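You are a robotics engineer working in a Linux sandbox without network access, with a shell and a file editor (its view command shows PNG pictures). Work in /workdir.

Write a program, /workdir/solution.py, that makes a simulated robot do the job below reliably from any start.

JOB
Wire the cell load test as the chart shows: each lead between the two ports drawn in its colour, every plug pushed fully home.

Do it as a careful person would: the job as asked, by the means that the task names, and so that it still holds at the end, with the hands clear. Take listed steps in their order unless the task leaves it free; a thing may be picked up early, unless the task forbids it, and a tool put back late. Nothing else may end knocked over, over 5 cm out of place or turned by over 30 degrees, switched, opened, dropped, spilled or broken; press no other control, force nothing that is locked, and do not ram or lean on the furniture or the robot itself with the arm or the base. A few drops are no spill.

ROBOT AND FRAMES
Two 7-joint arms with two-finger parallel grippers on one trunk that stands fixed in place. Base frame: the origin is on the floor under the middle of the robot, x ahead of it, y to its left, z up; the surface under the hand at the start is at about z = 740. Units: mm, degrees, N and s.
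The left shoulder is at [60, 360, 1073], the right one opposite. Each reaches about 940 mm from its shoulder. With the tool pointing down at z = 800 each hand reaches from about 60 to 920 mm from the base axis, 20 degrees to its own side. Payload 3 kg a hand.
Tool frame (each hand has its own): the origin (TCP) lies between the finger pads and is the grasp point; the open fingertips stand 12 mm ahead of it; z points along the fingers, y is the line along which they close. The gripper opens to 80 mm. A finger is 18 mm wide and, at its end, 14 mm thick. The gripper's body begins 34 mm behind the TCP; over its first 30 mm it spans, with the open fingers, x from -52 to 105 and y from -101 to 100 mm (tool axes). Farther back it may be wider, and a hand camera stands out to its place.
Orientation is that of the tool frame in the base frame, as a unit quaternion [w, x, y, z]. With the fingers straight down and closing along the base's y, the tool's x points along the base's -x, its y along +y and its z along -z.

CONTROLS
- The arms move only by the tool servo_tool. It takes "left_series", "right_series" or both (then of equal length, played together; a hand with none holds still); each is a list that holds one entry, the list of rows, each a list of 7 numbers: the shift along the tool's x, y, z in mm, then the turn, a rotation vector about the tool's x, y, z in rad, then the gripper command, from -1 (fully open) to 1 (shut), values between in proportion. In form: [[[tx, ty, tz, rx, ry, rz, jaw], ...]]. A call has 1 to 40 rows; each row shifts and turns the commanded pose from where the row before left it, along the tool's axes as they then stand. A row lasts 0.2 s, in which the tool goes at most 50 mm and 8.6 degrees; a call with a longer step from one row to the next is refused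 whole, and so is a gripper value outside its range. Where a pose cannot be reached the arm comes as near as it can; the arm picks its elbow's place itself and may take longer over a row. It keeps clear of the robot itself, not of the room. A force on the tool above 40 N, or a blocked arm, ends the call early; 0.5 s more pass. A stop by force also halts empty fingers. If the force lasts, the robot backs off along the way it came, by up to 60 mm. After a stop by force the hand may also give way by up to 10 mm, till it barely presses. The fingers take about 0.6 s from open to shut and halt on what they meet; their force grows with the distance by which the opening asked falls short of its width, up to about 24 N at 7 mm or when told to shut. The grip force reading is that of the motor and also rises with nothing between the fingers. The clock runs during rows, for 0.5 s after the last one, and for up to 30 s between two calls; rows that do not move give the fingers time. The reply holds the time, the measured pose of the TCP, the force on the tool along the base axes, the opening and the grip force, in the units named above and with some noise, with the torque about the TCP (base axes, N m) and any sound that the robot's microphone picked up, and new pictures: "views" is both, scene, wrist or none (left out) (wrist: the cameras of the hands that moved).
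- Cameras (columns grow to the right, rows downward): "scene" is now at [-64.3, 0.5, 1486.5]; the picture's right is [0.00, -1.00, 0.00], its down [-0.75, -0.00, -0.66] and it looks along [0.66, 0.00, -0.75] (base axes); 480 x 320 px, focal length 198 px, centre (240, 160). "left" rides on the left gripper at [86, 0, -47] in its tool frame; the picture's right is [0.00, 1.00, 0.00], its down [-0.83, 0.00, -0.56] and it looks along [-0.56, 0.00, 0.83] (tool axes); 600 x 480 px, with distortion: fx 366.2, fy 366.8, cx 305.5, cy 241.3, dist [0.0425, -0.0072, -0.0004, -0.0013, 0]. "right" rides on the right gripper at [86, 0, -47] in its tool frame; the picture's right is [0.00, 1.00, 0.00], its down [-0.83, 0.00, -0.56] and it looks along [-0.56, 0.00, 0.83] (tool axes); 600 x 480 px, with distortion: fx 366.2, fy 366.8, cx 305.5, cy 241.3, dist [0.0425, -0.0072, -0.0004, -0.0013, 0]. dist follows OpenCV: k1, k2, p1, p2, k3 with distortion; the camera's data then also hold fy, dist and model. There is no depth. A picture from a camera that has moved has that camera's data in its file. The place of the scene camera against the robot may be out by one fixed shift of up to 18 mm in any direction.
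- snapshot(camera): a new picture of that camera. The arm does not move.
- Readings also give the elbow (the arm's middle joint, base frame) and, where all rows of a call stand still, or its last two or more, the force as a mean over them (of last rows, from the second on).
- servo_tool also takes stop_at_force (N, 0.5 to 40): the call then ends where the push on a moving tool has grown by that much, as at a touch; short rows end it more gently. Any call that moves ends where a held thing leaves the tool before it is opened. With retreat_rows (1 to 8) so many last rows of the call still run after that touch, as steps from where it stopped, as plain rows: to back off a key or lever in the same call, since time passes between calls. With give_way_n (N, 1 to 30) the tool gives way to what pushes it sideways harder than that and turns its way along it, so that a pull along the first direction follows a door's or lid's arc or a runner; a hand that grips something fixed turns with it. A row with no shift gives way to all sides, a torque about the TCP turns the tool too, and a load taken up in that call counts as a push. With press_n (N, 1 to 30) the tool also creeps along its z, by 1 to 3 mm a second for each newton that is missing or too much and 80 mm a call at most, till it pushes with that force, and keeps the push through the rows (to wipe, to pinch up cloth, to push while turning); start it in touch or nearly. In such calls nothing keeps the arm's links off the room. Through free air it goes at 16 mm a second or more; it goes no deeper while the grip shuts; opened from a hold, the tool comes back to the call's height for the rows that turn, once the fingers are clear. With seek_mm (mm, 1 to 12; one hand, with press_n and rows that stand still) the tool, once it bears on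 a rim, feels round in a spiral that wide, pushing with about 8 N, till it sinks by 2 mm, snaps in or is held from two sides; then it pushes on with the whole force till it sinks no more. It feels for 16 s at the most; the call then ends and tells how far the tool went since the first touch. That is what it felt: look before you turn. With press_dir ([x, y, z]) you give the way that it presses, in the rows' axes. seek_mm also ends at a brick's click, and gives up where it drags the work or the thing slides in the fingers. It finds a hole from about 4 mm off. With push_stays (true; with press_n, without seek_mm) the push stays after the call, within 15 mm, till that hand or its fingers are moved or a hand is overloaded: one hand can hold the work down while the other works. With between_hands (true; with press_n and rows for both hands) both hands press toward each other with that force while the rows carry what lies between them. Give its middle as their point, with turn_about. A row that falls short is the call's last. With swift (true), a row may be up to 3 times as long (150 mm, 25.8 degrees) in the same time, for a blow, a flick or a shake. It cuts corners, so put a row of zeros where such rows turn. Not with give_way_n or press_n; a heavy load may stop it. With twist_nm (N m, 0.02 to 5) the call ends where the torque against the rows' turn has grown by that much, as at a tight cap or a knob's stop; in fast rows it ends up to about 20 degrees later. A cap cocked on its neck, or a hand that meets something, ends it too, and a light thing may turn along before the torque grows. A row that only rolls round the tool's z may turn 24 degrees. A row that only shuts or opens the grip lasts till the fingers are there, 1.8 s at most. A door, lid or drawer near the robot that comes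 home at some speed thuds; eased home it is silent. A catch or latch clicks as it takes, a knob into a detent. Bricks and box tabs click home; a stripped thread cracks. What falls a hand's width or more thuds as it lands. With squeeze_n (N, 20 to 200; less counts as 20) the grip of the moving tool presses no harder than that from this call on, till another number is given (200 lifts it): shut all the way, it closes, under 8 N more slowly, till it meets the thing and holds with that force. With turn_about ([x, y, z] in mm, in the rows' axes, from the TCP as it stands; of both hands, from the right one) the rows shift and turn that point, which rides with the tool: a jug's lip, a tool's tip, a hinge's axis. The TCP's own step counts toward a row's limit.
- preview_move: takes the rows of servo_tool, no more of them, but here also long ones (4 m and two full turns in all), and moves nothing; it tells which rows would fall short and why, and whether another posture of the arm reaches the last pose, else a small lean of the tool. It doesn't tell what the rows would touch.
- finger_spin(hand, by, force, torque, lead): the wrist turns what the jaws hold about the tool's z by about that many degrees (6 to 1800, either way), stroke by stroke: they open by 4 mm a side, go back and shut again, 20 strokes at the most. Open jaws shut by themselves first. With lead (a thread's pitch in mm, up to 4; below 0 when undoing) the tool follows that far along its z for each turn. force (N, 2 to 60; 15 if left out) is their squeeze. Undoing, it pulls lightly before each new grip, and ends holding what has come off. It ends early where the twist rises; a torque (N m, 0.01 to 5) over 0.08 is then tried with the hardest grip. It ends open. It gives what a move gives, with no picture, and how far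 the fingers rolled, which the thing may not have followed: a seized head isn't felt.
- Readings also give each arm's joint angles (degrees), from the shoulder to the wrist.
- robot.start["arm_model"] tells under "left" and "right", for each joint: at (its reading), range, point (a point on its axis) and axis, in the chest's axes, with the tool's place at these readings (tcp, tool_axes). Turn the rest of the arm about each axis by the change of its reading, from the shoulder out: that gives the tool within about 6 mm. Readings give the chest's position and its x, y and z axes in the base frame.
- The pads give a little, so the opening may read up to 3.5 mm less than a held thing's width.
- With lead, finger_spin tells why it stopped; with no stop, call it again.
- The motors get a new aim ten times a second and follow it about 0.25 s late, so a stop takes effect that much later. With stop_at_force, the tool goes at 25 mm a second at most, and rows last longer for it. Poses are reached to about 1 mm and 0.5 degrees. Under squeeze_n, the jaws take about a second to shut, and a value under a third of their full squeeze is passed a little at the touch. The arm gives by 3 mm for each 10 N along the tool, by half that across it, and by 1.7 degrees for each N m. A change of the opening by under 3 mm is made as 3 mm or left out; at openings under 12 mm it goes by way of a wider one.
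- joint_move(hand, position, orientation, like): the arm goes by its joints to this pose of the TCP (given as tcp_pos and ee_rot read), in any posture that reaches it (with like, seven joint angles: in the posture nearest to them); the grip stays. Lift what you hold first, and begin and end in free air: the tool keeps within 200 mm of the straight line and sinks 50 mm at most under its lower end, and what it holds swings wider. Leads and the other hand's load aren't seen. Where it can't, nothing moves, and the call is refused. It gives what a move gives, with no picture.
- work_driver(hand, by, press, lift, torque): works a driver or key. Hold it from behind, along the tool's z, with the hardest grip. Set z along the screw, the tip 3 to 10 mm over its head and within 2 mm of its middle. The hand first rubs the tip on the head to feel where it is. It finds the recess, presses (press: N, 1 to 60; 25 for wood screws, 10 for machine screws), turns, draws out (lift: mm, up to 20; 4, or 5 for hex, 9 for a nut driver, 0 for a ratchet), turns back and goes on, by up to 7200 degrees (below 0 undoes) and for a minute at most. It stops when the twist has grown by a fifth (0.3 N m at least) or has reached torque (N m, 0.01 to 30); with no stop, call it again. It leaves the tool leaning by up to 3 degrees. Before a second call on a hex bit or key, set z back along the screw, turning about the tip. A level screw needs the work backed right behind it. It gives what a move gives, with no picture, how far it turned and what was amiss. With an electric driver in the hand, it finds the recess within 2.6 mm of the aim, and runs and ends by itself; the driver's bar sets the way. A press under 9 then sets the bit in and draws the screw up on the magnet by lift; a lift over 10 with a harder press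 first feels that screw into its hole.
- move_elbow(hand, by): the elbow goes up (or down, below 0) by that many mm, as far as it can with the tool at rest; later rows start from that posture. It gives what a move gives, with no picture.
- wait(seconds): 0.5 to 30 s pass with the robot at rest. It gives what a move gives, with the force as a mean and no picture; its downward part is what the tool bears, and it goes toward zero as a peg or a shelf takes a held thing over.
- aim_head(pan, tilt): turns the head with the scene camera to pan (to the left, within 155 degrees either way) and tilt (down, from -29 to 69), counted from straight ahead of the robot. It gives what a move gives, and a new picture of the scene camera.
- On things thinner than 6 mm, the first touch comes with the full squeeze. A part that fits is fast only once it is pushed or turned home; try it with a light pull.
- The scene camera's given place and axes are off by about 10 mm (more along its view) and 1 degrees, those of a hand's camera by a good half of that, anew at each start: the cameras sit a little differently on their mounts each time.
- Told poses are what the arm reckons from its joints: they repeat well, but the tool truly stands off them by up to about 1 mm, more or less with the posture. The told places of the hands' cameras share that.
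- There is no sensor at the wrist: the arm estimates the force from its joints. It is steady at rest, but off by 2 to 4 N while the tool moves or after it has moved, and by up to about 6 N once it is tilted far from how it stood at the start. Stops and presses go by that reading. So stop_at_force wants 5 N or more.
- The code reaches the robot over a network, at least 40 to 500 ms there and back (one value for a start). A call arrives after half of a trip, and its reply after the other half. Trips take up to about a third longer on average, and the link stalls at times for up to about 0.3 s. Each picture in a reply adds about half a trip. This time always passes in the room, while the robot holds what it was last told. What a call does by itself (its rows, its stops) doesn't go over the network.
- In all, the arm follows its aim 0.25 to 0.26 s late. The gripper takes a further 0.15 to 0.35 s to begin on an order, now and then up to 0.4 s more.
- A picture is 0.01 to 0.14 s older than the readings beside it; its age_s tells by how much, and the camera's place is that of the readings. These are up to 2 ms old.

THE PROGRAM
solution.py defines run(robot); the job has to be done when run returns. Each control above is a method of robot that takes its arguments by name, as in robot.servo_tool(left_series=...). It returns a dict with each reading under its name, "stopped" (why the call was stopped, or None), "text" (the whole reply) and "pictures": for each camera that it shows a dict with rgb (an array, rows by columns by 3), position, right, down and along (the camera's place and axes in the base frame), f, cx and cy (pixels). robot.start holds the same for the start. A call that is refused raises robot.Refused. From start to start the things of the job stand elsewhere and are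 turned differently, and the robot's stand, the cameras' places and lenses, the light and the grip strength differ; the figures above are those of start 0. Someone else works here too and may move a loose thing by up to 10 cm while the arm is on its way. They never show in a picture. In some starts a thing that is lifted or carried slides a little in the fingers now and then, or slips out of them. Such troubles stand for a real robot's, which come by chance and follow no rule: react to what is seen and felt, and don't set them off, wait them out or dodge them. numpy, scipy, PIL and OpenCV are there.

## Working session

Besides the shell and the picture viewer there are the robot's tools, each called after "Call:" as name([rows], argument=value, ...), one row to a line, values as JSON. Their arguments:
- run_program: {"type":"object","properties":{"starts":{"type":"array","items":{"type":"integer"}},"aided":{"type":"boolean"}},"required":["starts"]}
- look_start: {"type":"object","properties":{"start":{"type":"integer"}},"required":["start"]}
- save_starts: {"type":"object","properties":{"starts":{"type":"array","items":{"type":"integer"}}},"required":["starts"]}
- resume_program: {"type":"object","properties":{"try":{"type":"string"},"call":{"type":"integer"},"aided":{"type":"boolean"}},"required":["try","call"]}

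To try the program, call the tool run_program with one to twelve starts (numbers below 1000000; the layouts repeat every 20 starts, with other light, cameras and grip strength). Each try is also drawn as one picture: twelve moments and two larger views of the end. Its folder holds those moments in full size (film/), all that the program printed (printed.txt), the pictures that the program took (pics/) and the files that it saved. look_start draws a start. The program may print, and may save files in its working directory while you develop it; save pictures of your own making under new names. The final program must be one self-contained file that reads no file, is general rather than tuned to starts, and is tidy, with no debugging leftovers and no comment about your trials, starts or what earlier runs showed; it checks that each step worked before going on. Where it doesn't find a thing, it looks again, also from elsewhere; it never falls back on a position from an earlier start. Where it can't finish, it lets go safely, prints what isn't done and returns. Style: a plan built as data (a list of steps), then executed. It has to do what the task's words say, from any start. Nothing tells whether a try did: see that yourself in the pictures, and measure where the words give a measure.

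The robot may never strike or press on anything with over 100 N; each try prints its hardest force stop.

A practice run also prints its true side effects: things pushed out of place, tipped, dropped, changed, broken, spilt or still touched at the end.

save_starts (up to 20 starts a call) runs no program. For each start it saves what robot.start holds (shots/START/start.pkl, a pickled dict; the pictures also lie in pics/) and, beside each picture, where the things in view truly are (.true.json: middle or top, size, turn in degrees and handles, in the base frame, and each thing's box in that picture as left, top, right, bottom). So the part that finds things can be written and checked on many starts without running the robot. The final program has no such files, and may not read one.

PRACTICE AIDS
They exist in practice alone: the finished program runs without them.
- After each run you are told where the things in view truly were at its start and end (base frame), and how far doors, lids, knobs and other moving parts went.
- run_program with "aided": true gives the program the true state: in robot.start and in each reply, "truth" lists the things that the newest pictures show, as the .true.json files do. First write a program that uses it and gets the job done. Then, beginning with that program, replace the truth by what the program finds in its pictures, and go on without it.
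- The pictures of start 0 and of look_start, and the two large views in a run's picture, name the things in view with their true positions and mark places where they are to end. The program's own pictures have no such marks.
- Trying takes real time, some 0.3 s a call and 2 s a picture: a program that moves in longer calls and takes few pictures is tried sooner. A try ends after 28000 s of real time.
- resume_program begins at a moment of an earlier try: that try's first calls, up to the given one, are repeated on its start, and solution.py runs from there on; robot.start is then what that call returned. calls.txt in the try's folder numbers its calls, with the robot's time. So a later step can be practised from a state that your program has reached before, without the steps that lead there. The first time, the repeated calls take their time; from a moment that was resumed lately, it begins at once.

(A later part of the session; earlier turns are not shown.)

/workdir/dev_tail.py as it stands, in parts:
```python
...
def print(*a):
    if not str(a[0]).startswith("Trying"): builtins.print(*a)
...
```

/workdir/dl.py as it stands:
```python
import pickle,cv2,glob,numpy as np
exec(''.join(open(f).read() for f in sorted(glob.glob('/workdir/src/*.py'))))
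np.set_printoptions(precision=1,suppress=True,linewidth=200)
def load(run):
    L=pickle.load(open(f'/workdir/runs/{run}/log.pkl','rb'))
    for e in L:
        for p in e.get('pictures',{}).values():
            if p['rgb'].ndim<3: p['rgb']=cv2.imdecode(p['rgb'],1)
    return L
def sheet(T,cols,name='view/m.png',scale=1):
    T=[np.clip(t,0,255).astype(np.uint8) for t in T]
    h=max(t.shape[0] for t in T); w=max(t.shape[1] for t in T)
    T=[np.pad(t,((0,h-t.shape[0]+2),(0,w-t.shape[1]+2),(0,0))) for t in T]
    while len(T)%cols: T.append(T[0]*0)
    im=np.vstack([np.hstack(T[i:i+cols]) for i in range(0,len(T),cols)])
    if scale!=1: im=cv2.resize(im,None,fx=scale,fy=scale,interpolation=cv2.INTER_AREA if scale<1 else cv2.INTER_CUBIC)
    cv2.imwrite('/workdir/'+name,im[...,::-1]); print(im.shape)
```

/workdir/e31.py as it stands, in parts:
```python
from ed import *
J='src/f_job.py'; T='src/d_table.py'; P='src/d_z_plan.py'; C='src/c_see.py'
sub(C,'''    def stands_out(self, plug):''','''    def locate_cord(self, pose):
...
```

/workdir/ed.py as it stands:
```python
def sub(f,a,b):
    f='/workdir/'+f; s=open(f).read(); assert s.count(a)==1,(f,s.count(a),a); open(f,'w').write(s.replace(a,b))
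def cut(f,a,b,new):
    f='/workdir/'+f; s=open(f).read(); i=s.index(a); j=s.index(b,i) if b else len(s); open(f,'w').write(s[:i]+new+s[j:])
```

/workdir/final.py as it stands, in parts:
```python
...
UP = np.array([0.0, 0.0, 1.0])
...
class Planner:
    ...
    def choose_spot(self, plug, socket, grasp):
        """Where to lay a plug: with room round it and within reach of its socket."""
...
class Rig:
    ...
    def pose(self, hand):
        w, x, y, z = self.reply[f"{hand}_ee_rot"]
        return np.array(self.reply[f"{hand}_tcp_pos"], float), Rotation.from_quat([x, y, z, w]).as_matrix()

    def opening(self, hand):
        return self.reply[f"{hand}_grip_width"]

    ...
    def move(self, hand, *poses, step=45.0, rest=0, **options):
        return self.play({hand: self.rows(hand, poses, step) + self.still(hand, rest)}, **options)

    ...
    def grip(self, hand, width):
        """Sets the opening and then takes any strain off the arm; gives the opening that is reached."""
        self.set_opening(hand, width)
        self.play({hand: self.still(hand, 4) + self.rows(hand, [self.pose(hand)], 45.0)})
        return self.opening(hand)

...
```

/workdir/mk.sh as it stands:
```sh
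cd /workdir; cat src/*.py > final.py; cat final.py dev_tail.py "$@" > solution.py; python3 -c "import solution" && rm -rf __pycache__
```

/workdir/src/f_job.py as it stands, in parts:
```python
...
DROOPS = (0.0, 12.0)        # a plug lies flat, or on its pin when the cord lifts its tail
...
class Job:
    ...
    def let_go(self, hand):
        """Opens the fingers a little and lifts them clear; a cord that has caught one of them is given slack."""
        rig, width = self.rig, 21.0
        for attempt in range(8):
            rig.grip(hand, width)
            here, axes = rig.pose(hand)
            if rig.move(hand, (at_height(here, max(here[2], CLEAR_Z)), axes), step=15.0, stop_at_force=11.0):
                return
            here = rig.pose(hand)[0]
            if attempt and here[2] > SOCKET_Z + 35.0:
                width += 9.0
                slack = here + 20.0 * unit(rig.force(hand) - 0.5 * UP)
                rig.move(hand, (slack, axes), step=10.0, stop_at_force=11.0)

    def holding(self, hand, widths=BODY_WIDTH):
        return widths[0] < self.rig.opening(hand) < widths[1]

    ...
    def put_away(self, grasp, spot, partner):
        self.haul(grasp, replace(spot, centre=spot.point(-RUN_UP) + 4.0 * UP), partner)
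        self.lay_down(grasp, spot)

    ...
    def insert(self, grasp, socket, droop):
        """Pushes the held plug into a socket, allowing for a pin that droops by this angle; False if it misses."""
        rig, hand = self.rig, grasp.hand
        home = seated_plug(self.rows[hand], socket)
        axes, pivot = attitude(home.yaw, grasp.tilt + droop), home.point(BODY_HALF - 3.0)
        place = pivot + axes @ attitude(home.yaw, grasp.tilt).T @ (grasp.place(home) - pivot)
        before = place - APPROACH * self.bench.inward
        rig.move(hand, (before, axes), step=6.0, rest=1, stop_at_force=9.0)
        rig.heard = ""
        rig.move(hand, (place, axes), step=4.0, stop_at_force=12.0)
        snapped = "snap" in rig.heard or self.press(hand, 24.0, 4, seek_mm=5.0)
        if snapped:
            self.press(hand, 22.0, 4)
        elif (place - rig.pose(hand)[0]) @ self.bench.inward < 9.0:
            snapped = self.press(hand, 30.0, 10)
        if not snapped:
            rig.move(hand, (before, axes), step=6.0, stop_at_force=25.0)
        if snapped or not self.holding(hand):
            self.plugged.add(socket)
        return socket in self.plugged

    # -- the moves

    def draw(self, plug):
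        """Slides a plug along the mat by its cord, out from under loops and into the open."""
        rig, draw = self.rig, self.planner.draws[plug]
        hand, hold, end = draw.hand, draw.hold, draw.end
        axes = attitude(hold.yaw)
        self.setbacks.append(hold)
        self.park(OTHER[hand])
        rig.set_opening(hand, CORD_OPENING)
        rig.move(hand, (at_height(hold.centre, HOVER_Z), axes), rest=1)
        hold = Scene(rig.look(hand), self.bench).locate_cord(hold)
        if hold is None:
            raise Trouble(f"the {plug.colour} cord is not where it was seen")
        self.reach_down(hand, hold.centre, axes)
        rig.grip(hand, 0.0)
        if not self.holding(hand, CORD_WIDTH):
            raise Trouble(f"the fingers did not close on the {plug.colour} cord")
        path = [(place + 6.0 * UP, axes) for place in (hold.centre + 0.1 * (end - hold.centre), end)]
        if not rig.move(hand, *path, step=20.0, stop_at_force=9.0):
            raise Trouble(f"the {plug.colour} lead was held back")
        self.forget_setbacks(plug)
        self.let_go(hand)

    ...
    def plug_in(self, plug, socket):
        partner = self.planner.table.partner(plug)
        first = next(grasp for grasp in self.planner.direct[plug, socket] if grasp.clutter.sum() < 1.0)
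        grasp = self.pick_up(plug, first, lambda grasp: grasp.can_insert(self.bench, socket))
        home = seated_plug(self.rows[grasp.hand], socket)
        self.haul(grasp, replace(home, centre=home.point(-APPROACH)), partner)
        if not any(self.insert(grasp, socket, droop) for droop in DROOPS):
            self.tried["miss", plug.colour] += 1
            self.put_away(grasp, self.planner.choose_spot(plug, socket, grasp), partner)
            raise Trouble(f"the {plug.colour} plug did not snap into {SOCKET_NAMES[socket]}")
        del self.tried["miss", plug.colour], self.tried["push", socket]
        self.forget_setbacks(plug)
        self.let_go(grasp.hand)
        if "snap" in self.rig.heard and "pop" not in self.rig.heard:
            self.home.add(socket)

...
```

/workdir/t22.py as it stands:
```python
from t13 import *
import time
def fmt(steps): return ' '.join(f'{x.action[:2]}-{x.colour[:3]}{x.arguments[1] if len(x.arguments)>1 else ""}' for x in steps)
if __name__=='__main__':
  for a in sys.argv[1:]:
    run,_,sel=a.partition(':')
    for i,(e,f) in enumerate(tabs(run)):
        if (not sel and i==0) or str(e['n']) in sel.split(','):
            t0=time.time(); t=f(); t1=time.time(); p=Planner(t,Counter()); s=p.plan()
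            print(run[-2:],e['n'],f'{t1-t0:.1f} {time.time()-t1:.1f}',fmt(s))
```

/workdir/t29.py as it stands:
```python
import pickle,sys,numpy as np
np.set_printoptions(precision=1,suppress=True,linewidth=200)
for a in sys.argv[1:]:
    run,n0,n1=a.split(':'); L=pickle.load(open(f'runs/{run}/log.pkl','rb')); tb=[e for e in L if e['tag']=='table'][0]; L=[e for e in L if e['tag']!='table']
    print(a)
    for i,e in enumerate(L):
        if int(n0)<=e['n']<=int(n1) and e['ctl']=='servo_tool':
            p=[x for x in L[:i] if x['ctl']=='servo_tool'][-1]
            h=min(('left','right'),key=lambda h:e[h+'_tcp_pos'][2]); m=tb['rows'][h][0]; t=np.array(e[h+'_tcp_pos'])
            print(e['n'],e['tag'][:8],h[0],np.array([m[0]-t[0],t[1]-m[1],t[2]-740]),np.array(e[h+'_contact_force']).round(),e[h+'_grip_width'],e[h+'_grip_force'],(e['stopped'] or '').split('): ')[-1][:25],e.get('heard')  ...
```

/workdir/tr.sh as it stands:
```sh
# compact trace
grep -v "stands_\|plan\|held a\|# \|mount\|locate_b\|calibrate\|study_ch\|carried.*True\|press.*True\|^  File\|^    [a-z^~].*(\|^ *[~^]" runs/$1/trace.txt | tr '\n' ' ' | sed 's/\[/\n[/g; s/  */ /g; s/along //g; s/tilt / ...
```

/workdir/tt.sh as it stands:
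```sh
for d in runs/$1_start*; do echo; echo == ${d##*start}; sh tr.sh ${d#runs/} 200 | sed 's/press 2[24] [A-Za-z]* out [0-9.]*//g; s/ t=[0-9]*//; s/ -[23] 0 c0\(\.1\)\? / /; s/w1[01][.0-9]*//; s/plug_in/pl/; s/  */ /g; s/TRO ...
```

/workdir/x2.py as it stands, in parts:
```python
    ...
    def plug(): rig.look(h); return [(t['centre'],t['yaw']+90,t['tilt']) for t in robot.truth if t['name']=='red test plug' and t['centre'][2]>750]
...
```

```bash
cd /workdir && python3 - <<'E'
from ed import *
sub('src/f_job.py','''        if not snapped:
            rig.move(hand, (before, axes), step=6.0, stop_at_force=25.0)
        if snapped or not self.holding(hand):
            self.plugged.add(socket)
        return socket in self.plugged
''','''        came_back = not snapped and rig.move(hand, (before, axes), step=6.0, stop_at_force=25.0) and self.holding(hand)
        return not came_back
''')
sub('src/f_job.py','''        if not any(self.insert(grasp, socket, droop) for droop in DROOPS):
            self.tried["miss", plug.colour] += 1
            self.put_away(grasp, self.planner.choose_spot(plug, socket, grasp), partner)
''','''        self.plugged.add(socket)
        if not any(self.insert(grasp, socket, droop) for droop in DROOPS):
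            self.tried["miss", plug.colour] += 1
            self.put_away(grasp, self.planner.choose_spot(plug, socket, grasp), partner)
            self.plugged.discard(socket)
''')
E
python3 res.py 025_start65 150; sed -n 148,152p runs/025_start65/calls.txt; sh tt.sh 025 | cut -c1-1500 | grep -v "^$" | awk 'NR<=5 || NR>=7' 
```

```text
148 414.1 s servo_tool
149 414.3 s snapshot
150 414.6 s snapshot
151 420.1 s servo_tool
152 423.1 s servo_tool
== 60
 [47] pl red(84,69,4) 6 l  [64] pl red(80,122,50) 4 l -3 12 c0  [81] pl blue(205,-167,6) 3 l  [98] pl blue(175,-203,-85) 1 l  [115] pl black(138,-122,16) 5 r  [132] pl black(111,-169,-55) 9 r  [149] pl green(131,204,19) 8 r -3 6 c0  [166] pl green(133,151,92) 7 r -3 0 c0.2  [183] draw yellow(137,12,18)  [196] draw yellow(122,-38,20)  [209] pl yellow(222,-11,25) 0 l  [226] pl yellow(195,-39,-57) 2 l -3 0 c0.3 real 456  
== 61
 [47] pl black(52,-203,2) 9 r  [64] pl black(55,-151,4) 5 r  [81] pl red(97,61,-14) 6 r  [98] pl red(50,131,34) 4 l -3 12 c0 back13  [116] pl green(87,154,60) 8 r -3 12 c0  [133] pl green(123,112,84) 7 r  [150] draw yellow(98,14,18)  [163] pl yellow(222,-23,9) 0 l back15  [181] draw yellow(161,-51,-48)  [194] pl yellow(164,8,-55) 2 l  [211] pl blue(241,-114,3) 1 l  [228] pl blue(199,-89,-98) 3 r real 416  
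== 62
== 63
 [47] pl black(76,-115,-15) 9 r  [64] pl black(60,-61,-10) 5 r back5  [84] pl red(144,82,3) 6 r  [101] pl red(130,126,85) 4 l  [118] pl blue(177,-129,-3) 3 r back21  [136] pl blue(156,-170,-87) 1 l  [153] pl green(116,181,22) 8 r  [170] pl green(130,150,89) 7 r -3 0 c0.2  [187] draw yellow(77,12,63)  [200] draw yellow(147,-145,26) !! the yellow lead was held back  [213] draw yellow(146,-157,24)  [226] pl yellow(224,-102,29) 2 l  [243] pl yellow(202,-183,-81) 0 l real 496  
== 64
 [47] pl red(150,70,17) 6 r  [64] pl red(147,119,73) 4 l  [81] pl blue(174,-177,37) 3 r  [98] pl blue(129,-211,-77) 1 r  [115] pl black(65,-136,6) 5 r  [132] pl black(53,-184,-36) 9 r -3 12 c0  [149] draw green(122,166,-1)  [162] pl green(183,164,3) 8 r  [179] pl green(130,154,89) 7 r -3 0 c0.2  [196] draw yellow(72,27,-15)  [209] draw yellow(82,-24,-12)  [222] pl yellow(213,40,-2) 0 r  [239] pl yellow(222,5,1) 2 r back16 real 461  
== 65
 [47] pl red(66,-22,6) 6 r back5  [65] pl red(68,30,6) 4 r  [82] pl black(101,-97,29) 5 r  [99] pl black(67,-149,24) 9 r  [116] pl green(95,165,4) 8 r  [133] pl green(99,124,77) 7 l -3 12 c0  [150] pl blue(72,-247,-61) 3 r 2 0 roll7 c1.3 press 30 False out 21.2 press 30 False out 18 !! the blue lead was held back  [176] draw yellow(159,3,24)  [189] draw yellow(140,-45,26)  [202] pl yellow(219,-21,28) 0 l  [219] draw yellow(178,-44,-50)  [232] pl yellow(176,30,-30) 2 r -3 0 c0.2 back25  [250] pl blue(92,-268,-88) 1 r -3 12 c0.7  [267] tow blue(15,194,0)  [282] pl blue(239,-182,-76) 1 l press 30 False out 26.1 press 30 False out 21.8 !! the blue plug did not snap into VOLTS - [307] draw red(45,30,21)  [320] pl red(183,6,67) 4 r  [337] pl blue(158,81,23) 1 l press 30 False out 27.3 !! the blue plug did not snap into VOLTS -  [361] tow blue(141,181,16) r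  [376] pl blue(9,75,1) 3 !! the hand does not get there  [386] pl blue(10,74,1) 3 !! no room for the fingers at the blue plug  [393] pl blue(237,93,38) 1 l  [410] pl blue(9,74,1) 3 !! no room for the fingers at the blue plug  [417] pl blue(9,74,1) 3 !! no room for the fingers at the blue plug  [424] tow blue(15,194,0)  [439] pl blue(296,-137,171) 1 r -3 6 c0.3  [456] pl blue(9,74,2) 3 !! no room for the fingers at the blue plug  [463] pl blue(9,74,1) 3 !! no room for the fingers at the blue plug  [470] draw blue(9,74,2) !! in way  [481] draw blue(10,74,1) !! the blue lead was held back  [494] draw blue(9,74,1) !! the blue lead wa
== 66
 [47] pl black(146,-94,-27) 5 r  [64] pl black(164,-145,-69) 9 r  [81] pl green(84,161,8) 8 r  [98] pl green(97,126,77) 7 r -3 12 c0.1  [115] pl yellow(116,-47,-16) 0 !! in way  [126] pl yellow(115,-43,-17) 0 !! in way  [137] pl yellow(102,3,-15) 0 r  [154] pl yellow(114,-38,-13) 2 !! in way  [165] pl yellow(110,-36,-53) 2 !! in way  [176] draw yellow(114,-37,-58)  [189] pl yellow(130,-11,-62) 2 r back9  [207] draw red(84,124,6)  [220] pl red(237,114,-48) 4 r back15  [238] pl red(234,50,-173) 6 r -3 0 c0.3  [255] pl blue(107,-218,13) 3 r back26  [273] pl blue(94,-230,-72) 1 r -3 12 c0.1 real 559  
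== 67
 [47] pl green(107,203,-3) 8 r  [64] pl green(105,128,86) 7 r  [81] pl yellow(70,-9,-8) 0 l  [98] pl yellow(62,-41,-75) 2 r -3 0 roll7 c0  [115] pl black(164,-59,-5) 5 r  [132] pl black(162,-115,-45) 9 r back20  [150] pl red(78,58,10) 6 l  [167] pl red(85,106,48) 4 l -3 12 c0 back25  [185] pl blue(110,-245,2) 3 r  [202] pl blue(103,-237,-75) 1 r -3 6 c0 real 435  
== 68
 [47] pl green(124,171,8) 8 r -3 12 c0  [64] pl green(124,147,88) 7 r -3 6 c0 press 30 False out 25.4  [86] pl yellow(67,20,12) 0 l  [103] pl yellow(43,-8,-77) 2 l -7 0 roll7 c0  [120] pl red(141,79,14) 6 r back11  [138] pl red(162,122,11) 4 l  [155] pl black(207,34,-2) 5 l  [172] pl black(203,-7,-40) 9 r  [189] shift blue(135,-229,26) 3 r  [203] shift blue(105,-270,-10) 3 r  [217] pl blue(156,49,90) 3 l  [234] shift blue(250,-24,146) 1 r  [248] pl blue(230,226,86) 1 l real 502  
== 69
 [47] pl yellow(52,8,-2) 0 l  [64] pl yellow(53,-15,-81) 2 l -3 0 roll7 c0  [81] pl black(125,-67,-4) 5 r press 30 False out 19.9 !! the black plug did not snap into CELL OUT-  [105] pl black(141,-131,-45) 9 r  [130] pl black(106,-64,82) 5 r  [147] pl red(143,86,-19) 6 l  [164] pl red(131,139,-6) 4 !! in way  [175] pl red(123,136,55) 4 !! in way  [186] draw red(119,133,53)  [199] pl red(137,105,54) 4 l  [216] pl blue(159,-193,-6) 3 r  [233] pl blue(144,-193,-80) 1 l  [250] draw green(115,183,-3)  [263] pl green(220,184,9) 8 l back18  [281] pl green(181,103,100) 7 r real 537  
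```

Call:
resume_program(try="025_start65", call=146)

```text
start 65: the program ran to its end; ended at 1329 s after 299 calls; force stops 1, the hardest at 49 N; side effects: none; picture: runs/026_start65/film.png
truly, at the start (base frame, mm): yellow test lead middle [425.0, -103.0, 743.0]; yellow test plug middle [525.0, -30.0, 746.0], turned -67.0 degrees; yellow test plug middle [546.0, -78.0, 746.0], turned -66.0 degrees; blue test lead middle [450.0, -259.0, 743.0]; blue test plug middle [572.0, -246.0, 746.0], turned -96.0 degrees; blue test plug middle [567.0, -298.0, 746.0], turned -96.0 degrees; red test lead middle [496.0, -45.0, 743.0]; red test plug middle [615.0, -7.0, 746.0], turned -83.0 degrees; red test plug middle [617.0, -60.0, 746.0], turned -84.0 degrees; green test lead middle [468.0, 147.0, 743.0]; green test plug middle [586.0, 180.0, 746.0], turned -87.0 degrees; green test plug middle [589.0, 128.0, 746.0], turned -87.0 degrees; black test lead middle [488.0, -210.0, 743.0]; black test plug middle [581.0, -130.0, 746.0], turned -61.0 degrees; black test plug middle [606.0, -176.0, 746.0], turned -61.0 degrees; dipole lid middle [592.0, -405.0, 746.0], turned -82.0 degrees
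truly, at the end (base frame, mm): yellow test lead middle [551.0, 138.0, 753.0]; yellow test plug middle [668.0, 196.0, 766.0], turned -90.0 degrees; yellow test plug middle [668.0, 80.0, 766.0], turned -90.0 degrees; blue test lead middle [573.0, 81.0, 763.0]; blue test plug middle [668.0, 40.0, 766.0], turned -56.0 degrees; blue test plug middle [668.0, 156.0, 766.0], turned -90.0 degrees; red test lead middle [553.0, -48.0, 752.0]; red test plug middle [668.0, 0.0, 766.0], turned -90.0 degrees; red test plug middle [668.0, -116.0, 766.0], turned -90.0 degrees; green test lead middle [566.0, -156.0, 769.0]; green test plug middle [668.0, -156.0, 766.0], turned -82.0 degrees; green test plug middle [669.0, -232.0, 766.0], turned -90.0 degrees; black test lead middle [566.0, -151.0, 752.0]; black test plug middle [668.0, -40.0, 766.0], turned -90.0 degrees; black test plug middle [669.0, -272.0, 766.0], turned -90.0 degrees; orange director element middle [487.0, -406.0, 753.0], turned -87.0 degrees
All ten plugs are home as the chart shows.
```

```bash
cd /workdir && grep -v stands_out runs/026_start65/trace.txt | grep -v "plug_in the force\|press it sank\|press 2[24]\|carried.*True" | cut -c1-150; python3 vt.py 026_start65 0 18
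```

```text
[0 t=410] restore
[0 t=410] wire
   plan pl-blu3 pl-blu1 dr-yel dr-yel pl-yel0 pl-yel2
[4 t=414] plug_in blue(72,-247,-61) 3
    grasp r along 2.0 tilt 0.0 roll7 clutter 0.7 FIRST w11.1 
    press 30.0 False out 21.9
     # 22 let_go the force on the tool changed by as much | None
     # 24 let_go the force on the tool changed by as much | None
   plan dr-blu pl-blu1 dr-yel dr-yel pl-yel0 pl-yel2
[30 t=499] draw blue(98,-271,-89)
     # 37 do the force on the tool changed by as much | None
   TROUBLE the blue lead was held back
     # 39 let_go the force on the tool changed by as much | None
     # 41 let_go the force on the tool changed by as much | None
     # 44 let_go the force on the tool changed by as much | None
     # 47 let_go the force on the tool changed by as much | None
     # 50 let_go the force on the tool changed by as much | None
     # 53 let_go the force on the tool changed by as much | None
     # 56 let_go the force on the tool changed by as much | None
     # 59 let_go the force on the tool changed by as much | None
     # 61 survey the force on the tool passed its limit a | None
   plan to-blu pl-blu1 dr-yel dr-yel pl-yel0 pl-yel2
[64 t=605] tow blue(15,78,0)
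     # 70 do  | pop
   plan pl-blu3 pl-blu1 dr-yel dr-yel pl-yel0 pl-yel2
[79 t=681] plug_in blue(234,-101,-104) 3
    grasp r along -3.0 tilt 0.0  clutter 0.1  w11.7 
    press 30.0 False out 19.9
   plan pl-blu1 pl-blu3 dr-yel dr-yel pl-yel0 pl-yel2
[97 t=747] plug_in blue(270,189,92) 1
    grasp l along -3.0 tilt 0.0  clutter 0.0  w10.9 
   plan pl-blu3 dr-yel dr-yel pl-yel0 pl-yel2
[114 t=809] plug_in blue(28,78,-60) 3
    grasp l along -3.0 tilt 0.0 roll7 clutter 0.0  w10.9 back26
   plan dr-yel dr-yel pl-yel0 pl-yel2
[132 t=857] draw yellow(129,6,36)
   plan dr-yel dr-yel dr-yel pl-yel0 pl-yel2
[145 t=887] draw yellow(172,-28,39)
   plan dr-yel pl-yel0 pl-yel2
[158 t=917] draw yellow(177,1,27)
   plan pl-yel0 pl-yel2
[171 t=947] plug_in yellow(220,-20,24) 0
    grasp l along -3.0 tilt 0.0  clutter 0.0  w10.9 back16
   plan un-9
[189 t=1006] unlink 9
     # 195 do  | pop
     # 203 do  | pop
   plan pl-yel2 pl-bla5 pl-bla9
[212 t=1105] plug_in yellow(196,-40,-109) 2
    grasp r along -3.0 tilt 0.0  clutter 0.0  w10.9 
   plan pl-bla5 pl-bla9
[229 t=1160] plug_in black(231,98,59) 5
    grasp l along -3.0 tilt 0.0  clutter 0.0  w10.9 
   plan pl-bla9
[246 t=1211] plug_in black(206,-211,-72) 9
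    grasp r along -3.0 tilt 0.0  clutter 0.0  w11.1 
     # 257 press  | snap
    press 30.0 True out 15.9
   plan pu-7
[275 t=1286] push_home 7
    press 30.0 True out 18.8
   plan 
real 615
16
(1583, 1516, 3)
```

View /workdir/view/m.png

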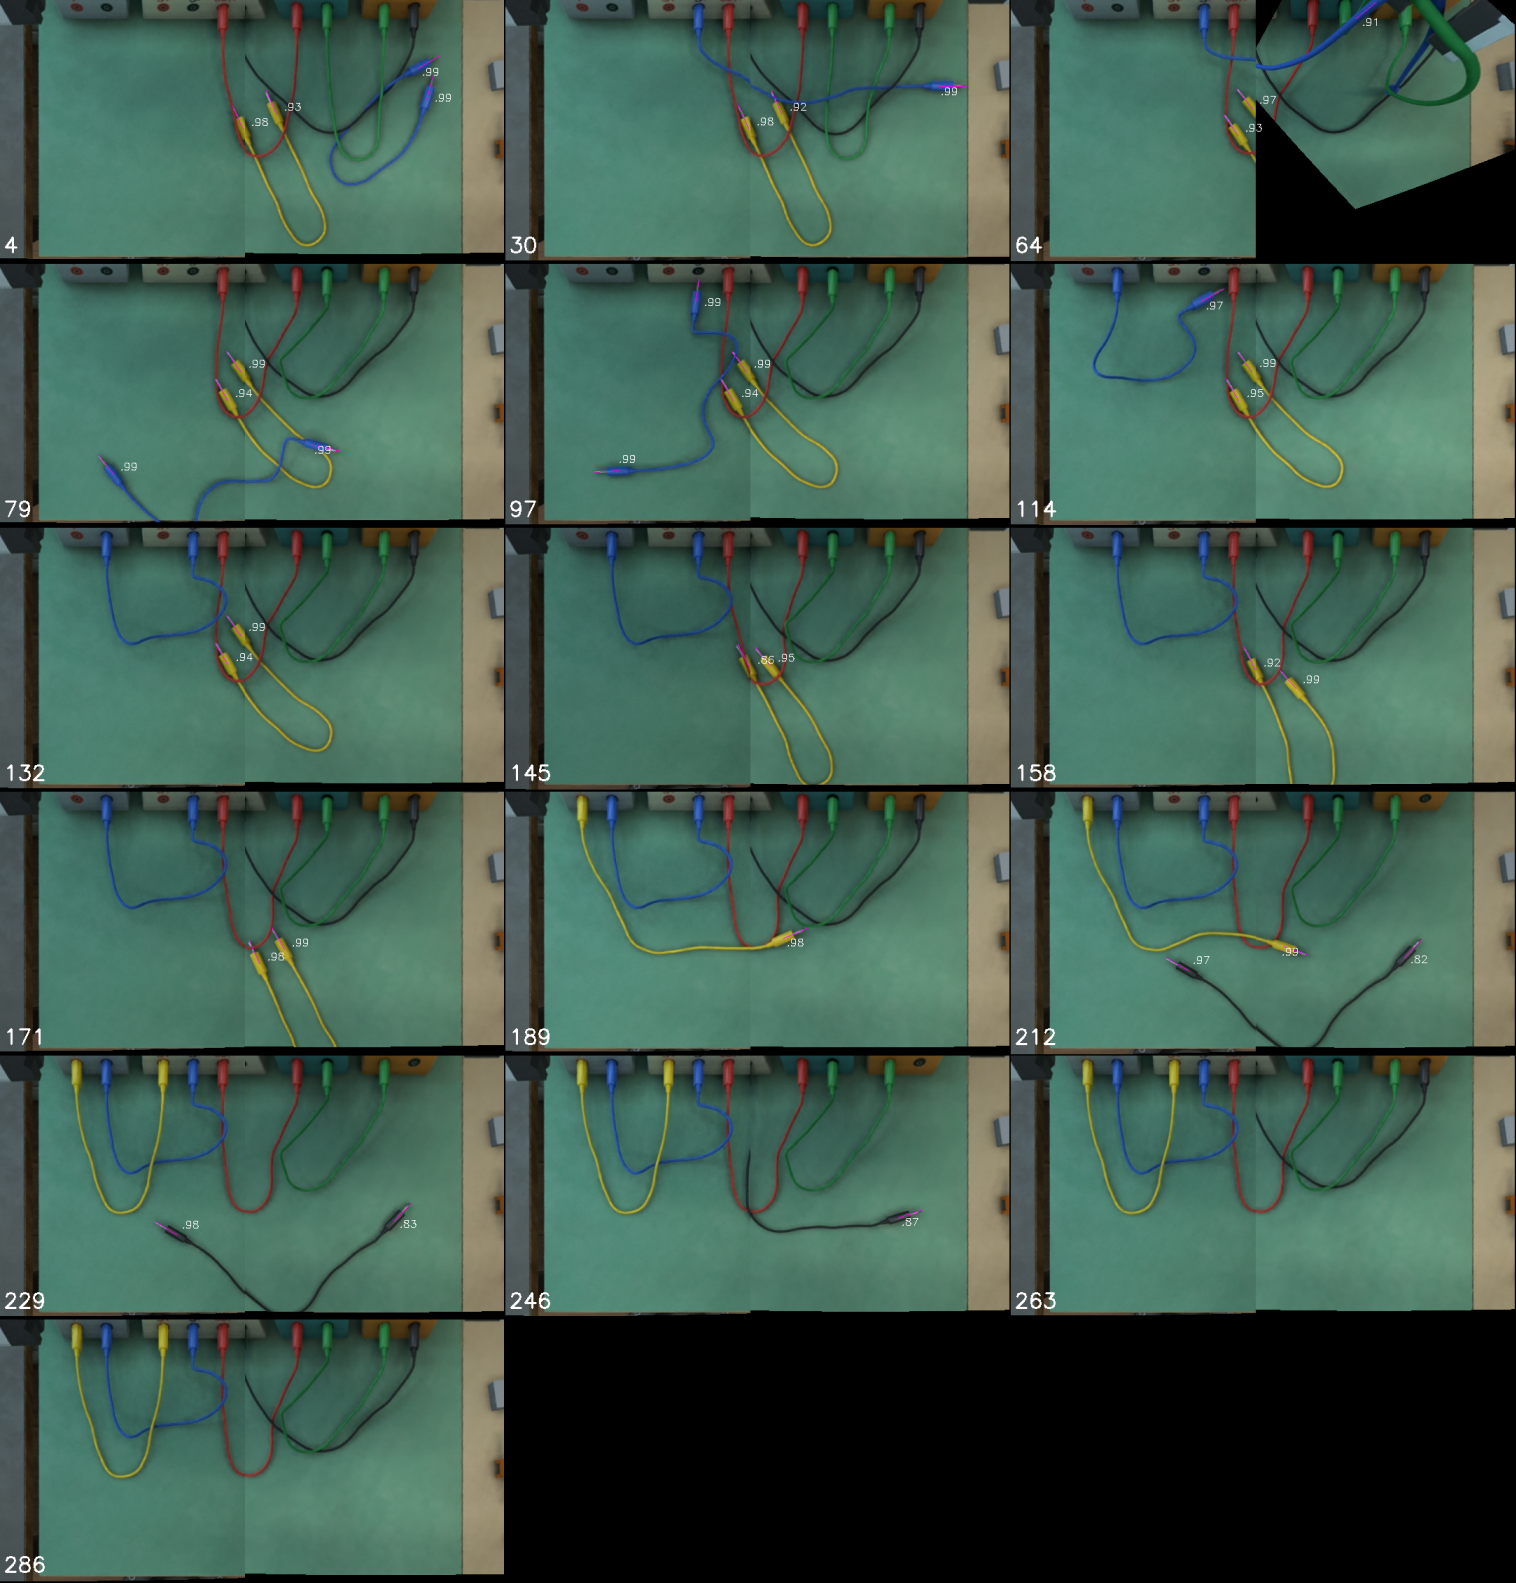

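```bash
cd /workdir && python3 t29.py 026_start65:31:72; cat t28.py; python3 t28.py 026_start65:32,62,63; cat t26.py | head -40
```

```text
026_start65:31:72
31 do r [ 161.9 -133.9  276.9] [-1.  1. -1.] 80.1 0.1  
32 do r [ 104.7 -140.2   80. ] [-1.  2.  1.] 14.1 0.0  
34 reach_do r [ 110.  -140.6   43.1] [0. 1. 1.] 14.1 0.1  
35 reach_do r [ 109.  -141.6   13.1] [-1.  1.  0.] 14.1 0.0  
36 do r [ 109.1 -141.6   13. ] [-1.  1.  0.] 2.7 33.9  
37 do r [110.4 -26.1  19.8] [ 1. -4. -1.] 2.7 34.2 the force on the tool cha 
38 let_go r [109.2 -27.7  20.3] [ 1. -2. -1.] 14.8 0.1  
39 let_go r [109.2 -32.6  68.5] [ 2. -5. -4.] 14.6 0.1 the force on the tool cha 
40 let_go r [109.3 -32.6  68.5] [ 2. -5. -4.] 14.8 0.0  
41 let_go r [108.  -39.7  89.5] [ 5. -4. -6.] 15.0 0.1 the force on the tool cha 
42 let_go r [ 98.6 -46.5  78.8] [0. 1. 0.] 15.1 0.0  
43 let_go r [ 98.6 -46.7  78.7] [0. 2. 0.] 16.5 0.0  
44 let_go r [ 97.4 -52.9 106.2] [ 2. -1. -4.] 16.5 0.0 the force on the tool cha 
45 let_go r [ 90.2 -55.2  90.9] [-1.  1. -0.] 16.5 0.1  
46 let_go r [ 90.3 -55.3  90.8] [-1.  1. -0.] 16.5 0.0  
47 let_go r [ 89.9 -61.1 115.2] [ 1. -1. -4.] 16.5 0.0 the force on the tool cha 
48 let_go r [ 87.7 -64.7  98.1] [0. 2. 1.] 16.5 0.1  
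49 let_go r [ 87.8 -64.3  98.2] [ 0.  2. -0.] 16.5 0.0  
50 let_go r [ 87.7 -69.3 121.7] [ 1. -1. -6.] 16.5 0.0 the force on the tool cha 
51 let_go r [ 84.2 -70.3 104.2] [-1.  2. -0.] 16.5 0.1  
52 let_go r [ 84.4 -71.3 104. ] [-1.  2. -0.] 16.5 0.0  
53 let_go r [ 84.8 -73.7 126.1] [ 1. -1. -6.] 16.5 0.0 the force on the tool cha 
54 let_go r [ 81.3 -72.4 109.1] [-1.  1.  1.] 16.5 0.1  
55 let_go r [ 81.5 -72.1 109.5] [-1.  2. -0.] 16.5 0.1  
56 let_go r [ 81.9 -77.2 127.2] [-0. -1. -5.] 16.5 0.1 the force on the tool cha 
57 let_go r [ 82.3 -78.6 110. ] [-1.  2.  1.] 16.5 0.0  
58 let_go r [ 82.5 -78.6 110.3] [-1.  1.  1.] 16.5 0.0  
59 let_go r [ 82.5 -81.2 129.6] [ 1. -2. -5.] 16.5 0.1 the force on the tool cha 
60 let_go r [ 79.9 -85.5 113.2] [-1.  2.  1.] 16.5 0.0  
61 survey r [ 105.9 -114.5  141.5] [  7.  -0. -16.] 16.8 0.0 the force on the tool pas 
62 survey r [ 104.5 -115.2  140.5] [  6.  -2. -16.] 17.0 0.1  
65 do l [162.9 135.  277.1] [ 2.  0. -0.] 79.7 0.0  
66 do l [ 22.3  78.  100.1] [ 1. -0. -0.] 21.2 0.1  
67 reach_do l [22.4 78.5 64.3] [ 2. -1.  0.] 21.2 0.0  
68 reach_do l [22.5 78.5 35.2] [ 0. -1. -1.] 21.2 0.0  
69 do l [22.6 78.2 35.2] [ 0. -2. -1.] 11.1 33.9  
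70 do l [49.5 77.7 33.9] [ 2. -1. -2.] 11.1 33.8  pop
71 do r [ 255.1 -391.7  310.2] [-0.  2.  0.] 79.9 0.0  
72 do l [236.1 -94.5  85.6] [ 1. -2. -1.] 11.1 33.9  
from dl import *
import sys
T=[]
for a in sys.argv[1:]:
    run,_,sel=a.partition(':'); L=load(run)
    for n in map(int,sel.split(',')):
        e=next(e for e in L if e.get('pictures') and e['n']>=n)
        im=np.ascontiguousarray(list(e['pictures'].values())[0]['rgb']).copy(); cv2.putText(im,f"{run[-2:]}:{e['n']} {e['tag']}",(5,30),0,.9,(255,255,255),2); T.append(im)
sheet(T,min(len(T),4),scale=.62 if len(T)>2 else .9)
(299, 1120, 3)
from t22 import *
T=[]
for a in sys.argv[1:]:
    run,_,sel=a.partition(':')
    for i,(e,f) in enumerate(tabs(run)):
        if str(e['n']) in sel.split(','):
            t=f(); p=Planner(t,Counter()); s=p.plan(); im=np.ascontiguousarray(t.rgb[:350,::-1][:,80:760].clip(0,255).astype(np.uint8))
            px=lambda q:(int(339-t.bench.left(q)),int(t.bench.out(q)))
            for plug,cr in p.crossings.items():
                tr=t.trail(plug)
                for pl,c,top_ in cr:
                    if top_: cv2.circle(im,px(tr[pl//5].centre),9,{'red':(255,0,0),'yellow':(255,255,0),'green':(0,255,0),'blue':(0,0,255),'black':(0,0,0)}[plug.colour],1)
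                cv2.putText(im,f'{min([g.clutter.sum() for g in p.grasps[plug]],default=9):.1f}'+'T'*(plug in p.trapped),px(plug.point(0,-12)),0,.5,(255,255,255),1)
            cv2.putText(im,f'{run[-2:]}:{e["n"]} '+fmt(s[:5]),(5,340),0,.7,(255,255,255),2); T.append(im)
sheet(T,3 if len(T)>4 else 2,scale=.75 if len(T)>4 else 1)
```

View /workdir/view/m.png

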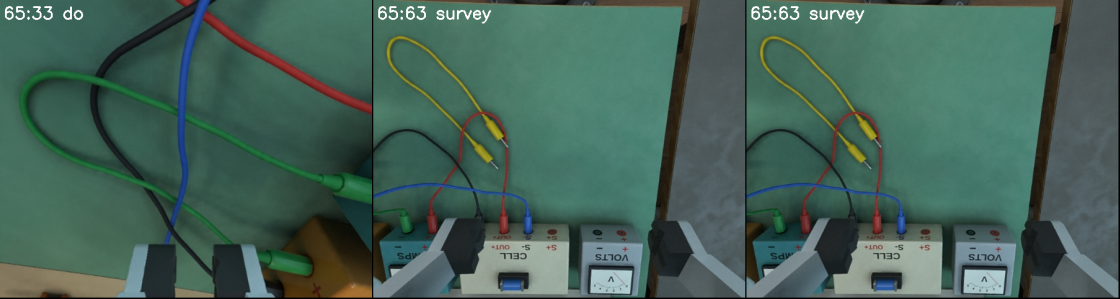

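```bash
cd /workdir && python3 t29.py 026_start65:86:95; python3 t29.py 026_start65:11:27; head -3 runs/026_start65/calls.txt; wc -l runs/026_start65/calls.txt; python3 - <<'E'
from dl import *
L=load('026_start65')
for e in L:
    if e.get('n') in (20,91,92) and e.get('stopped'): print(e['n'],e['stopped'])
E
grep -c "let_go the force" runs/02[135]*/trace.txt | tr '\n' ' '
```

```text
026_start65:86:95
86 carry r [45.  76.8 48. ] [-1.  1.  0.] 11.6 33.6  
87 plug_in r [45.7 78.9 35.5] [-1.  3.  1.] 11.6 34.3  
88 plug_in r [30.8 78.4 36.5] [-1.  1. -1.] 11.6 33.4 the force on the tool cha 
89 press r [26.1 78.8 37.4] [-2.  2. -0.] 11.4 33.5 it sank and bears again,  
90 press r [20.  78.7 34.3] [-28.  -6.   2.] 11.2 34.6  
91 plug_in r [25.1 78.1 35.9] [-9.  1.  0.] 11.1 34.1 the force on the tool cha 
92 let_go r [25.1 78.1 35.9] [-2.  2. -0.] 21.1 0.0  
93 let_go r [ 23.5  78.4 171.4] [-0.  2. -1.] 21.1 0.1  
94 survey r [ 163.8 -134.6  275.7] [-0.  2. -2.] 79.9 0.0  
95 survey l [162.8 134.7 275.7] [ 2. -1. -0.] 79.9 0.1  
026_start65:11:27
11 carry r [39.1 78.4 46.7] [0. 2. 1.] 11.1 33.5  
12 plug_in r [40.1 77.3 35.1] [0. 0. 1.] 11.1 33.8  
13 plug_in r [28.2 78.7 35. ] [-3.  0.  0.] 11.1 33.8 the force on the tool cha 
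14 press r [22.2 78.1 38.5] [-3.  1. -0.] 11.1 34.2 it sank and bears again,  
15 press r [22.  78.4 38.7] [-30.  -8.   9.] 11.1 33.9  
16 plug_in r [38.2 77.2 35.1] [-0.  1. -1.] 11.1 33.8  
17 plug_in r [42.9 78.6 32.6] [0. 1. 1.] 11.1 34.0  
18 plug_in r [26.1 77.8 32.4] [ 0.  3. -1.] 11.1 33.5 the force on the tool cha 
19 press r [11.6 78.2 35.4] [-2. -0. -2.] 11.1 34.5 it sank and bears again,  snap
20 press r [11.5 78.3 35.5] [-22.  -6.   4.] 11.1 34.3  
21 let_go r [10.9 78.4 35.1] [-3. -0. -0.] 21.1 0.0  
22 let_go r [10.8 77.7 52.8] [-6. -1.  4.] 20.9 0.1 the force on the tool cha 
23 let_go r [10.9 77.8 48.9] [-1. -0.  0.] 21.1 0.0  
24 let_go r [10.9 78.  55.8] [ 0.  1. -0.] 21.1 0.0 the force on the tool cha 
25 let_go r [10.9 77.8 54.8] [-2.  1.  2.] 21.1 0.1  
26 let_go r [ 10.5  77.9 169.7] [-0.  1. -1.] 21.1 0.1  
27 survey r [ 162.  -134.2  276.7] [-0.  2. -2.] 80.1 0.1  
1 1.8 s servo_tool
2 2.0 s snapshot
3 2.3 s snapshot
445 runs/026_start65/calls.txt
91 stopped in row 5 (right hand): the force on the tool changed by as much as was asked; the commanded pose now lies on the row's line, as far along as the tool got
runs/021_start40/trace.txt:11 runs/021_start41/trace.txt:11 runs/021_start42/trace.txt:7 runs/021_start43/trace.txt:15 runs/021_start44/trace.txt:13 runs/021_start45/trace.txt:5 runs/021_start46/trace.txt:10 runs/021_start47/trace.txt:5 runs/021_start48/trace.txt:3 runs/021_start49/trace.txt:10 runs/023_start50/trace.txt:6 runs/023_start51/trace.txt:14 runs/023_start52/trace.txt:12 runs/023_start53/trace.txt:4 runs/023_start54/trace.txt:8 runs/023_start55/trace.txt:0 runs/023_start56/trace.txt:7 runs/023_start57/trace.txt:9 runs/023_start58/trace.txt:18 runs/023_start59/trace.txt:2 runs/025_start60/trace.txt:0 runs/025_start61/trace.txt:0 runs/025_start62/trace.txt:0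 runs/025_start63/trace.txt:1 runs/025_start64/trace.txt:0 runs/025_start65/trace.txt:0 runs/025_start66/trace.txt:0 runs/025_start67/trace.txt:0 runs/025_start68/trace.txt:0 runs/025_start69/trace.txt:4 
```

```bash
cd /workdir && python3 - <<'E'
from ed import *
sub('src/f_job.py','''        came_back = not snapped and rig.move(hand, (before, axes), step=6.0, stop_at_force=25.0) and self.holding(hand)
        return not came_back
''','''        if snapped:
            return True
        rig.grip(hand, 0.0)
        return not (rig.move(hand, (before, axes), step=6.0, stop_at_force=20.0) and self.holding(hand))
''')
sub('src/f_job.py','''        path = [(place + 6.0 * UP, axes) for place in (hold.centre + 0.1 * (end - hold.centre), end)]
        if not rig.move(hand, *path, step=20.0, stop_at_force=9.0):
            raise''','''        path = [(hold.centre + part * (end - hold.centre) + lift * UP, axes) for part, lift in ((0.1, 8), (0.3, 20), (1.0, 20))]
        if not rig.move(hand, *path, step=20.0, stop_at_force=9.0):
            rig.move(hand, ((rig.pose(hand)[0] + path[0][0]) / 2, axes), step=20.0, stop_at_force=15.0)
            raise''')
sub('src/f_job.py','''                width += 9.0
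''','''                wound_round = rig.opening(hand) < width - 3.0
                width = 7.0 if wound_round else width + 9.0
''')
sub('src/f_job.py','''a cord that has caught one of them is given slack.''','''a cord that has caught them is given slack.''')
E
python3 res.py 026_start65 30; sed -n 170,178p runs/026_start65/calls.txt
```

```text
170 487.6 s servo_tool
171 489.3 s servo_tool
172 494.6 s servo_tool
173 496.8 s servo_tool
174 499.3 s servo_tool
175 499.4 s snapshot
176 499.7 s snapshot
177 504.4 s servo_tool
178 507.3 s servo_tool
```

Call:
resume_program(try="026_start65", call=172)

```text
start 65: the program ran to its end; ended at 909 s after 159 calls; force stops 0; side effects: none; picture: runs/027_start65/film.png
truly, at the start (base frame, mm): yellow test lead middle [425.0, -103.0, 743.0]; yellow test plug middle [525.0, -30.0, 746.0], turned -67.0 degrees; yellow test plug middle [546.0, -78.0, 746.0], turned -66.0 degrees; blue test lead middle [450.0, -259.0, 743.0]; blue test plug middle [572.0, -246.0, 746.0], turned -96.0 degrees; blue test plug middle [567.0, -298.0, 746.0], turned -96.0 degrees; red test lead middle [496.0, -45.0, 743.0]; red test plug middle [615.0, -7.0, 746.0], turned -83.0 degrees; red test plug middle [617.0, -60.0, 746.0], turned -84.0 degrees; green test lead middle [468.0, 147.0, 743.0]; green test plug middle [586.0, 180.0, 746.0], turned -87.0 degrees; green test plug middle [589.0, 128.0, 746.0], turned -87.0 degrees; black test lead middle [488.0, -210.0, 743.0]; black test plug middle [581.0, -130.0, 746.0], turned -61.0 degrees; black test plug middle [606.0, -176.0, 746.0], turned -61.0 degrees; dipole lid middle [592.0, -405.0, 746.0], turned -82.0 degrees
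truly, at the end (base frame, mm): yellow test lead middle [553.0, 148.0, 752.0]; yellow test plug middle [668.0, 196.0, 766.0], turned -90.0 degrees; yellow test plug middle [668.0, 80.0, 766.0], turned -90.0 degrees; blue test lead middle [564.0, 82.0, 749.0]; blue test plug middle [668.0, 40.0, 766.0], turned -90.0 degrees; blue test plug middle [668.0, 156.0, 766.0], turned -90.0 degrees; red test lead middle [551.0, -58.0, 752.0]; red test plug middle [668.0, 0.0, 766.0], turned -90.0 degrees; red test plug middle [669.0, -116.0, 766.0], turned -90.0 degrees; green test lead middle [565.0, -147.0, 755.0]; green test plug middle [668.0, -156.0, 766.0], turned -90.0 degrees; green test plug middle [668.0, -232.0, 766.0], turned -90.0 degrees; black test lead middle [567.0, -147.0, 754.0]; black test plug middle [668.0, -40.0, 766.0], turned -90.0 degrees; black test plug middle [668.0, -272.0, 766.0], turned -91.0 degrees; orange director element middle [487.0, -406.0, 753.0], turned -87.0 degrees
All ten plugs are home as the chart shows.
```

```bash
cd /workdir && sh mk.sh; sh tt.sh 027;  python3 vt.py 027_start65 0 6; sh tt.sh 025 | grep -A1 "== 62"; cat t32.py
```

```text
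== 65
 [0] restore  [4] draw blue(98,-270,-90) !! the blue lead was held back  [18] pl blue(97,-199,-87) 1 !! in way  [29] pl blue(92,-194,-79) 1 !! in way  [40] draw blue(92,-192,-72) !! the blue lead was held back  [59] draw blue(105,-156,-75) !! the blue cord is not where it was seen  [66] pl blue(106,-156,-77) 1 l 2 0 c0.9 FIRST back21  [84] draw yellow(159,3,24)  [97] draw yellow(137,-43,21)  [110] pl yellow(224,-18,32) 0 l back11  [128] pl yellow(193,-51,-64) 2 r -3 0 c0.3 back17 real 271  
11
(528, 1516, 3)
== 62
 [47] pl black(78,-73,-22) 5 l  [64] pl black(70,-132,-35) 9 r -3 12 c0  [81] shift green(128,212,-32) 8 l  [95] pl yellow(148,-11,-2) 0 l  [112] pl yellow(135,-62,-52) 2 l back15  [130] pl red(103,82,2) 4 l  [147] pl red(72,11,7) 6 r -10 0 c0.1  [164] shift green(102,255,-20) 8 l  [178] pl green(230,122,-76) 8 r  [195] pl green(112,57,60) 7 r  [212] draw blue(150,-139,4)  [225] draw blue(146,-131,-3)  [238] pl blue(231,-120,-14) 1 l  [255] pl blue(205,-80,-85) 3 l real 496  
from dl import *
import sys
for run in sorted(sum((glob.glob('runs/'+a+'*') for a in sys.argv[1:]),[])):
    L=pickle.load(open(run+'/log.pkl','rb')); tb=[e for e in L if e['tag']=='table'][0]; L=[e for e in L if e['tag']!='table']
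    for i,e in enumerate(L):
        if e['tag']=='reach_down' and L[i-1]['tag']=='reach_down':
            h=min(('left','right'),key=lambda h:e[h+'_tcp_pos'][2]); b=Bench(*tb['rows'][h]); p=np.array(e[h+'_tcp_pos']); w,x,y,z=e[h+'_ee_rot']; R=Rotation.from_quat([x,y,z,w]).as_matrix()
            H=p+GRIPPER_HULL@R.T; m=(b.out(H)<1.5)&(np.abs(b.left(H))<275)
            if p[2]>765 and not e['stopped']: continue
            if not m.any() and not e['stopped']: continue
            k=np.argmin(np.where(m,H[:,2],1e4)); ang=Rotation.from_matrix(R@FINGERS_DOWN).as_euler('ZYX',degrees=True)
            if e['stopped'] or H[k,2]-740<56: print(run[5:8],run[-2:],e['n'],'STOP' if e['stopped'] else 'ok  ',np.array([b.out(p),b.left(p),p[2]-740]).round(),ang.round(),'low',np.array([b.out(H[k]),b.left(H[k]),H[k,2]-740]).round() if m.any() else '', 'tq',e[h+'_torque'] if e['stopped'] else '')
```

View /workdir/view/m.png

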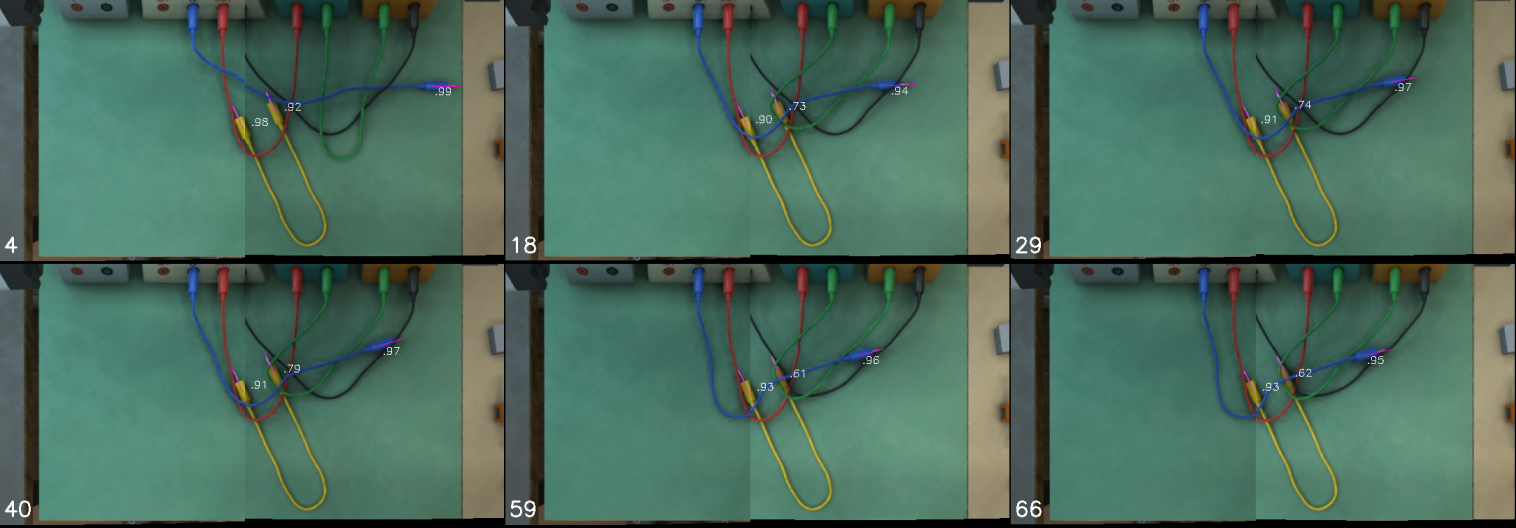

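```bash
cd /workdir && python3 t32.py 025_start66 025_start69 027 023 021 | grep STOP; python3 t28.py 025_start66:116,127,155,166 025_start69:165,176 027_start65:19,30
```

```text
021 41 80 STOP [  47. -194.   20.] [-41. -12.   0.] low [  -0. -162.   58.] tq [0.0, 0.05, 0.02]
021 43 246 STOP [138. 139.  24.] [ 7. -0.  0.] low  tq [-0.01, 0.0, -0.18]
021 44 217 STOP [  33. -196.   20.] [-31. -12.  -0.] low [ -32. -117.   58.] tq [0.12, 0.05, 0.24]
023 52 242 STOP [149.  19.  24.] [-19.   0.   0.] low  tq [0.01, 0.14, 0.0]
(598, 1493, 3)Traceback (most recent call last):
  File "/workdir/t32.py", line 4, in <module>
    L=pickle.load(open(run+'/log.pkl','rb')); tb=[e for e in L if e['tag']=='table'][0]; L=[e for e in L if e['tag']!='table']
                                                 ~~~~~~~~~~~~~~~~~~~~~~~~~~~~~~~~~~~^^^
IndexError: list index out of range
```

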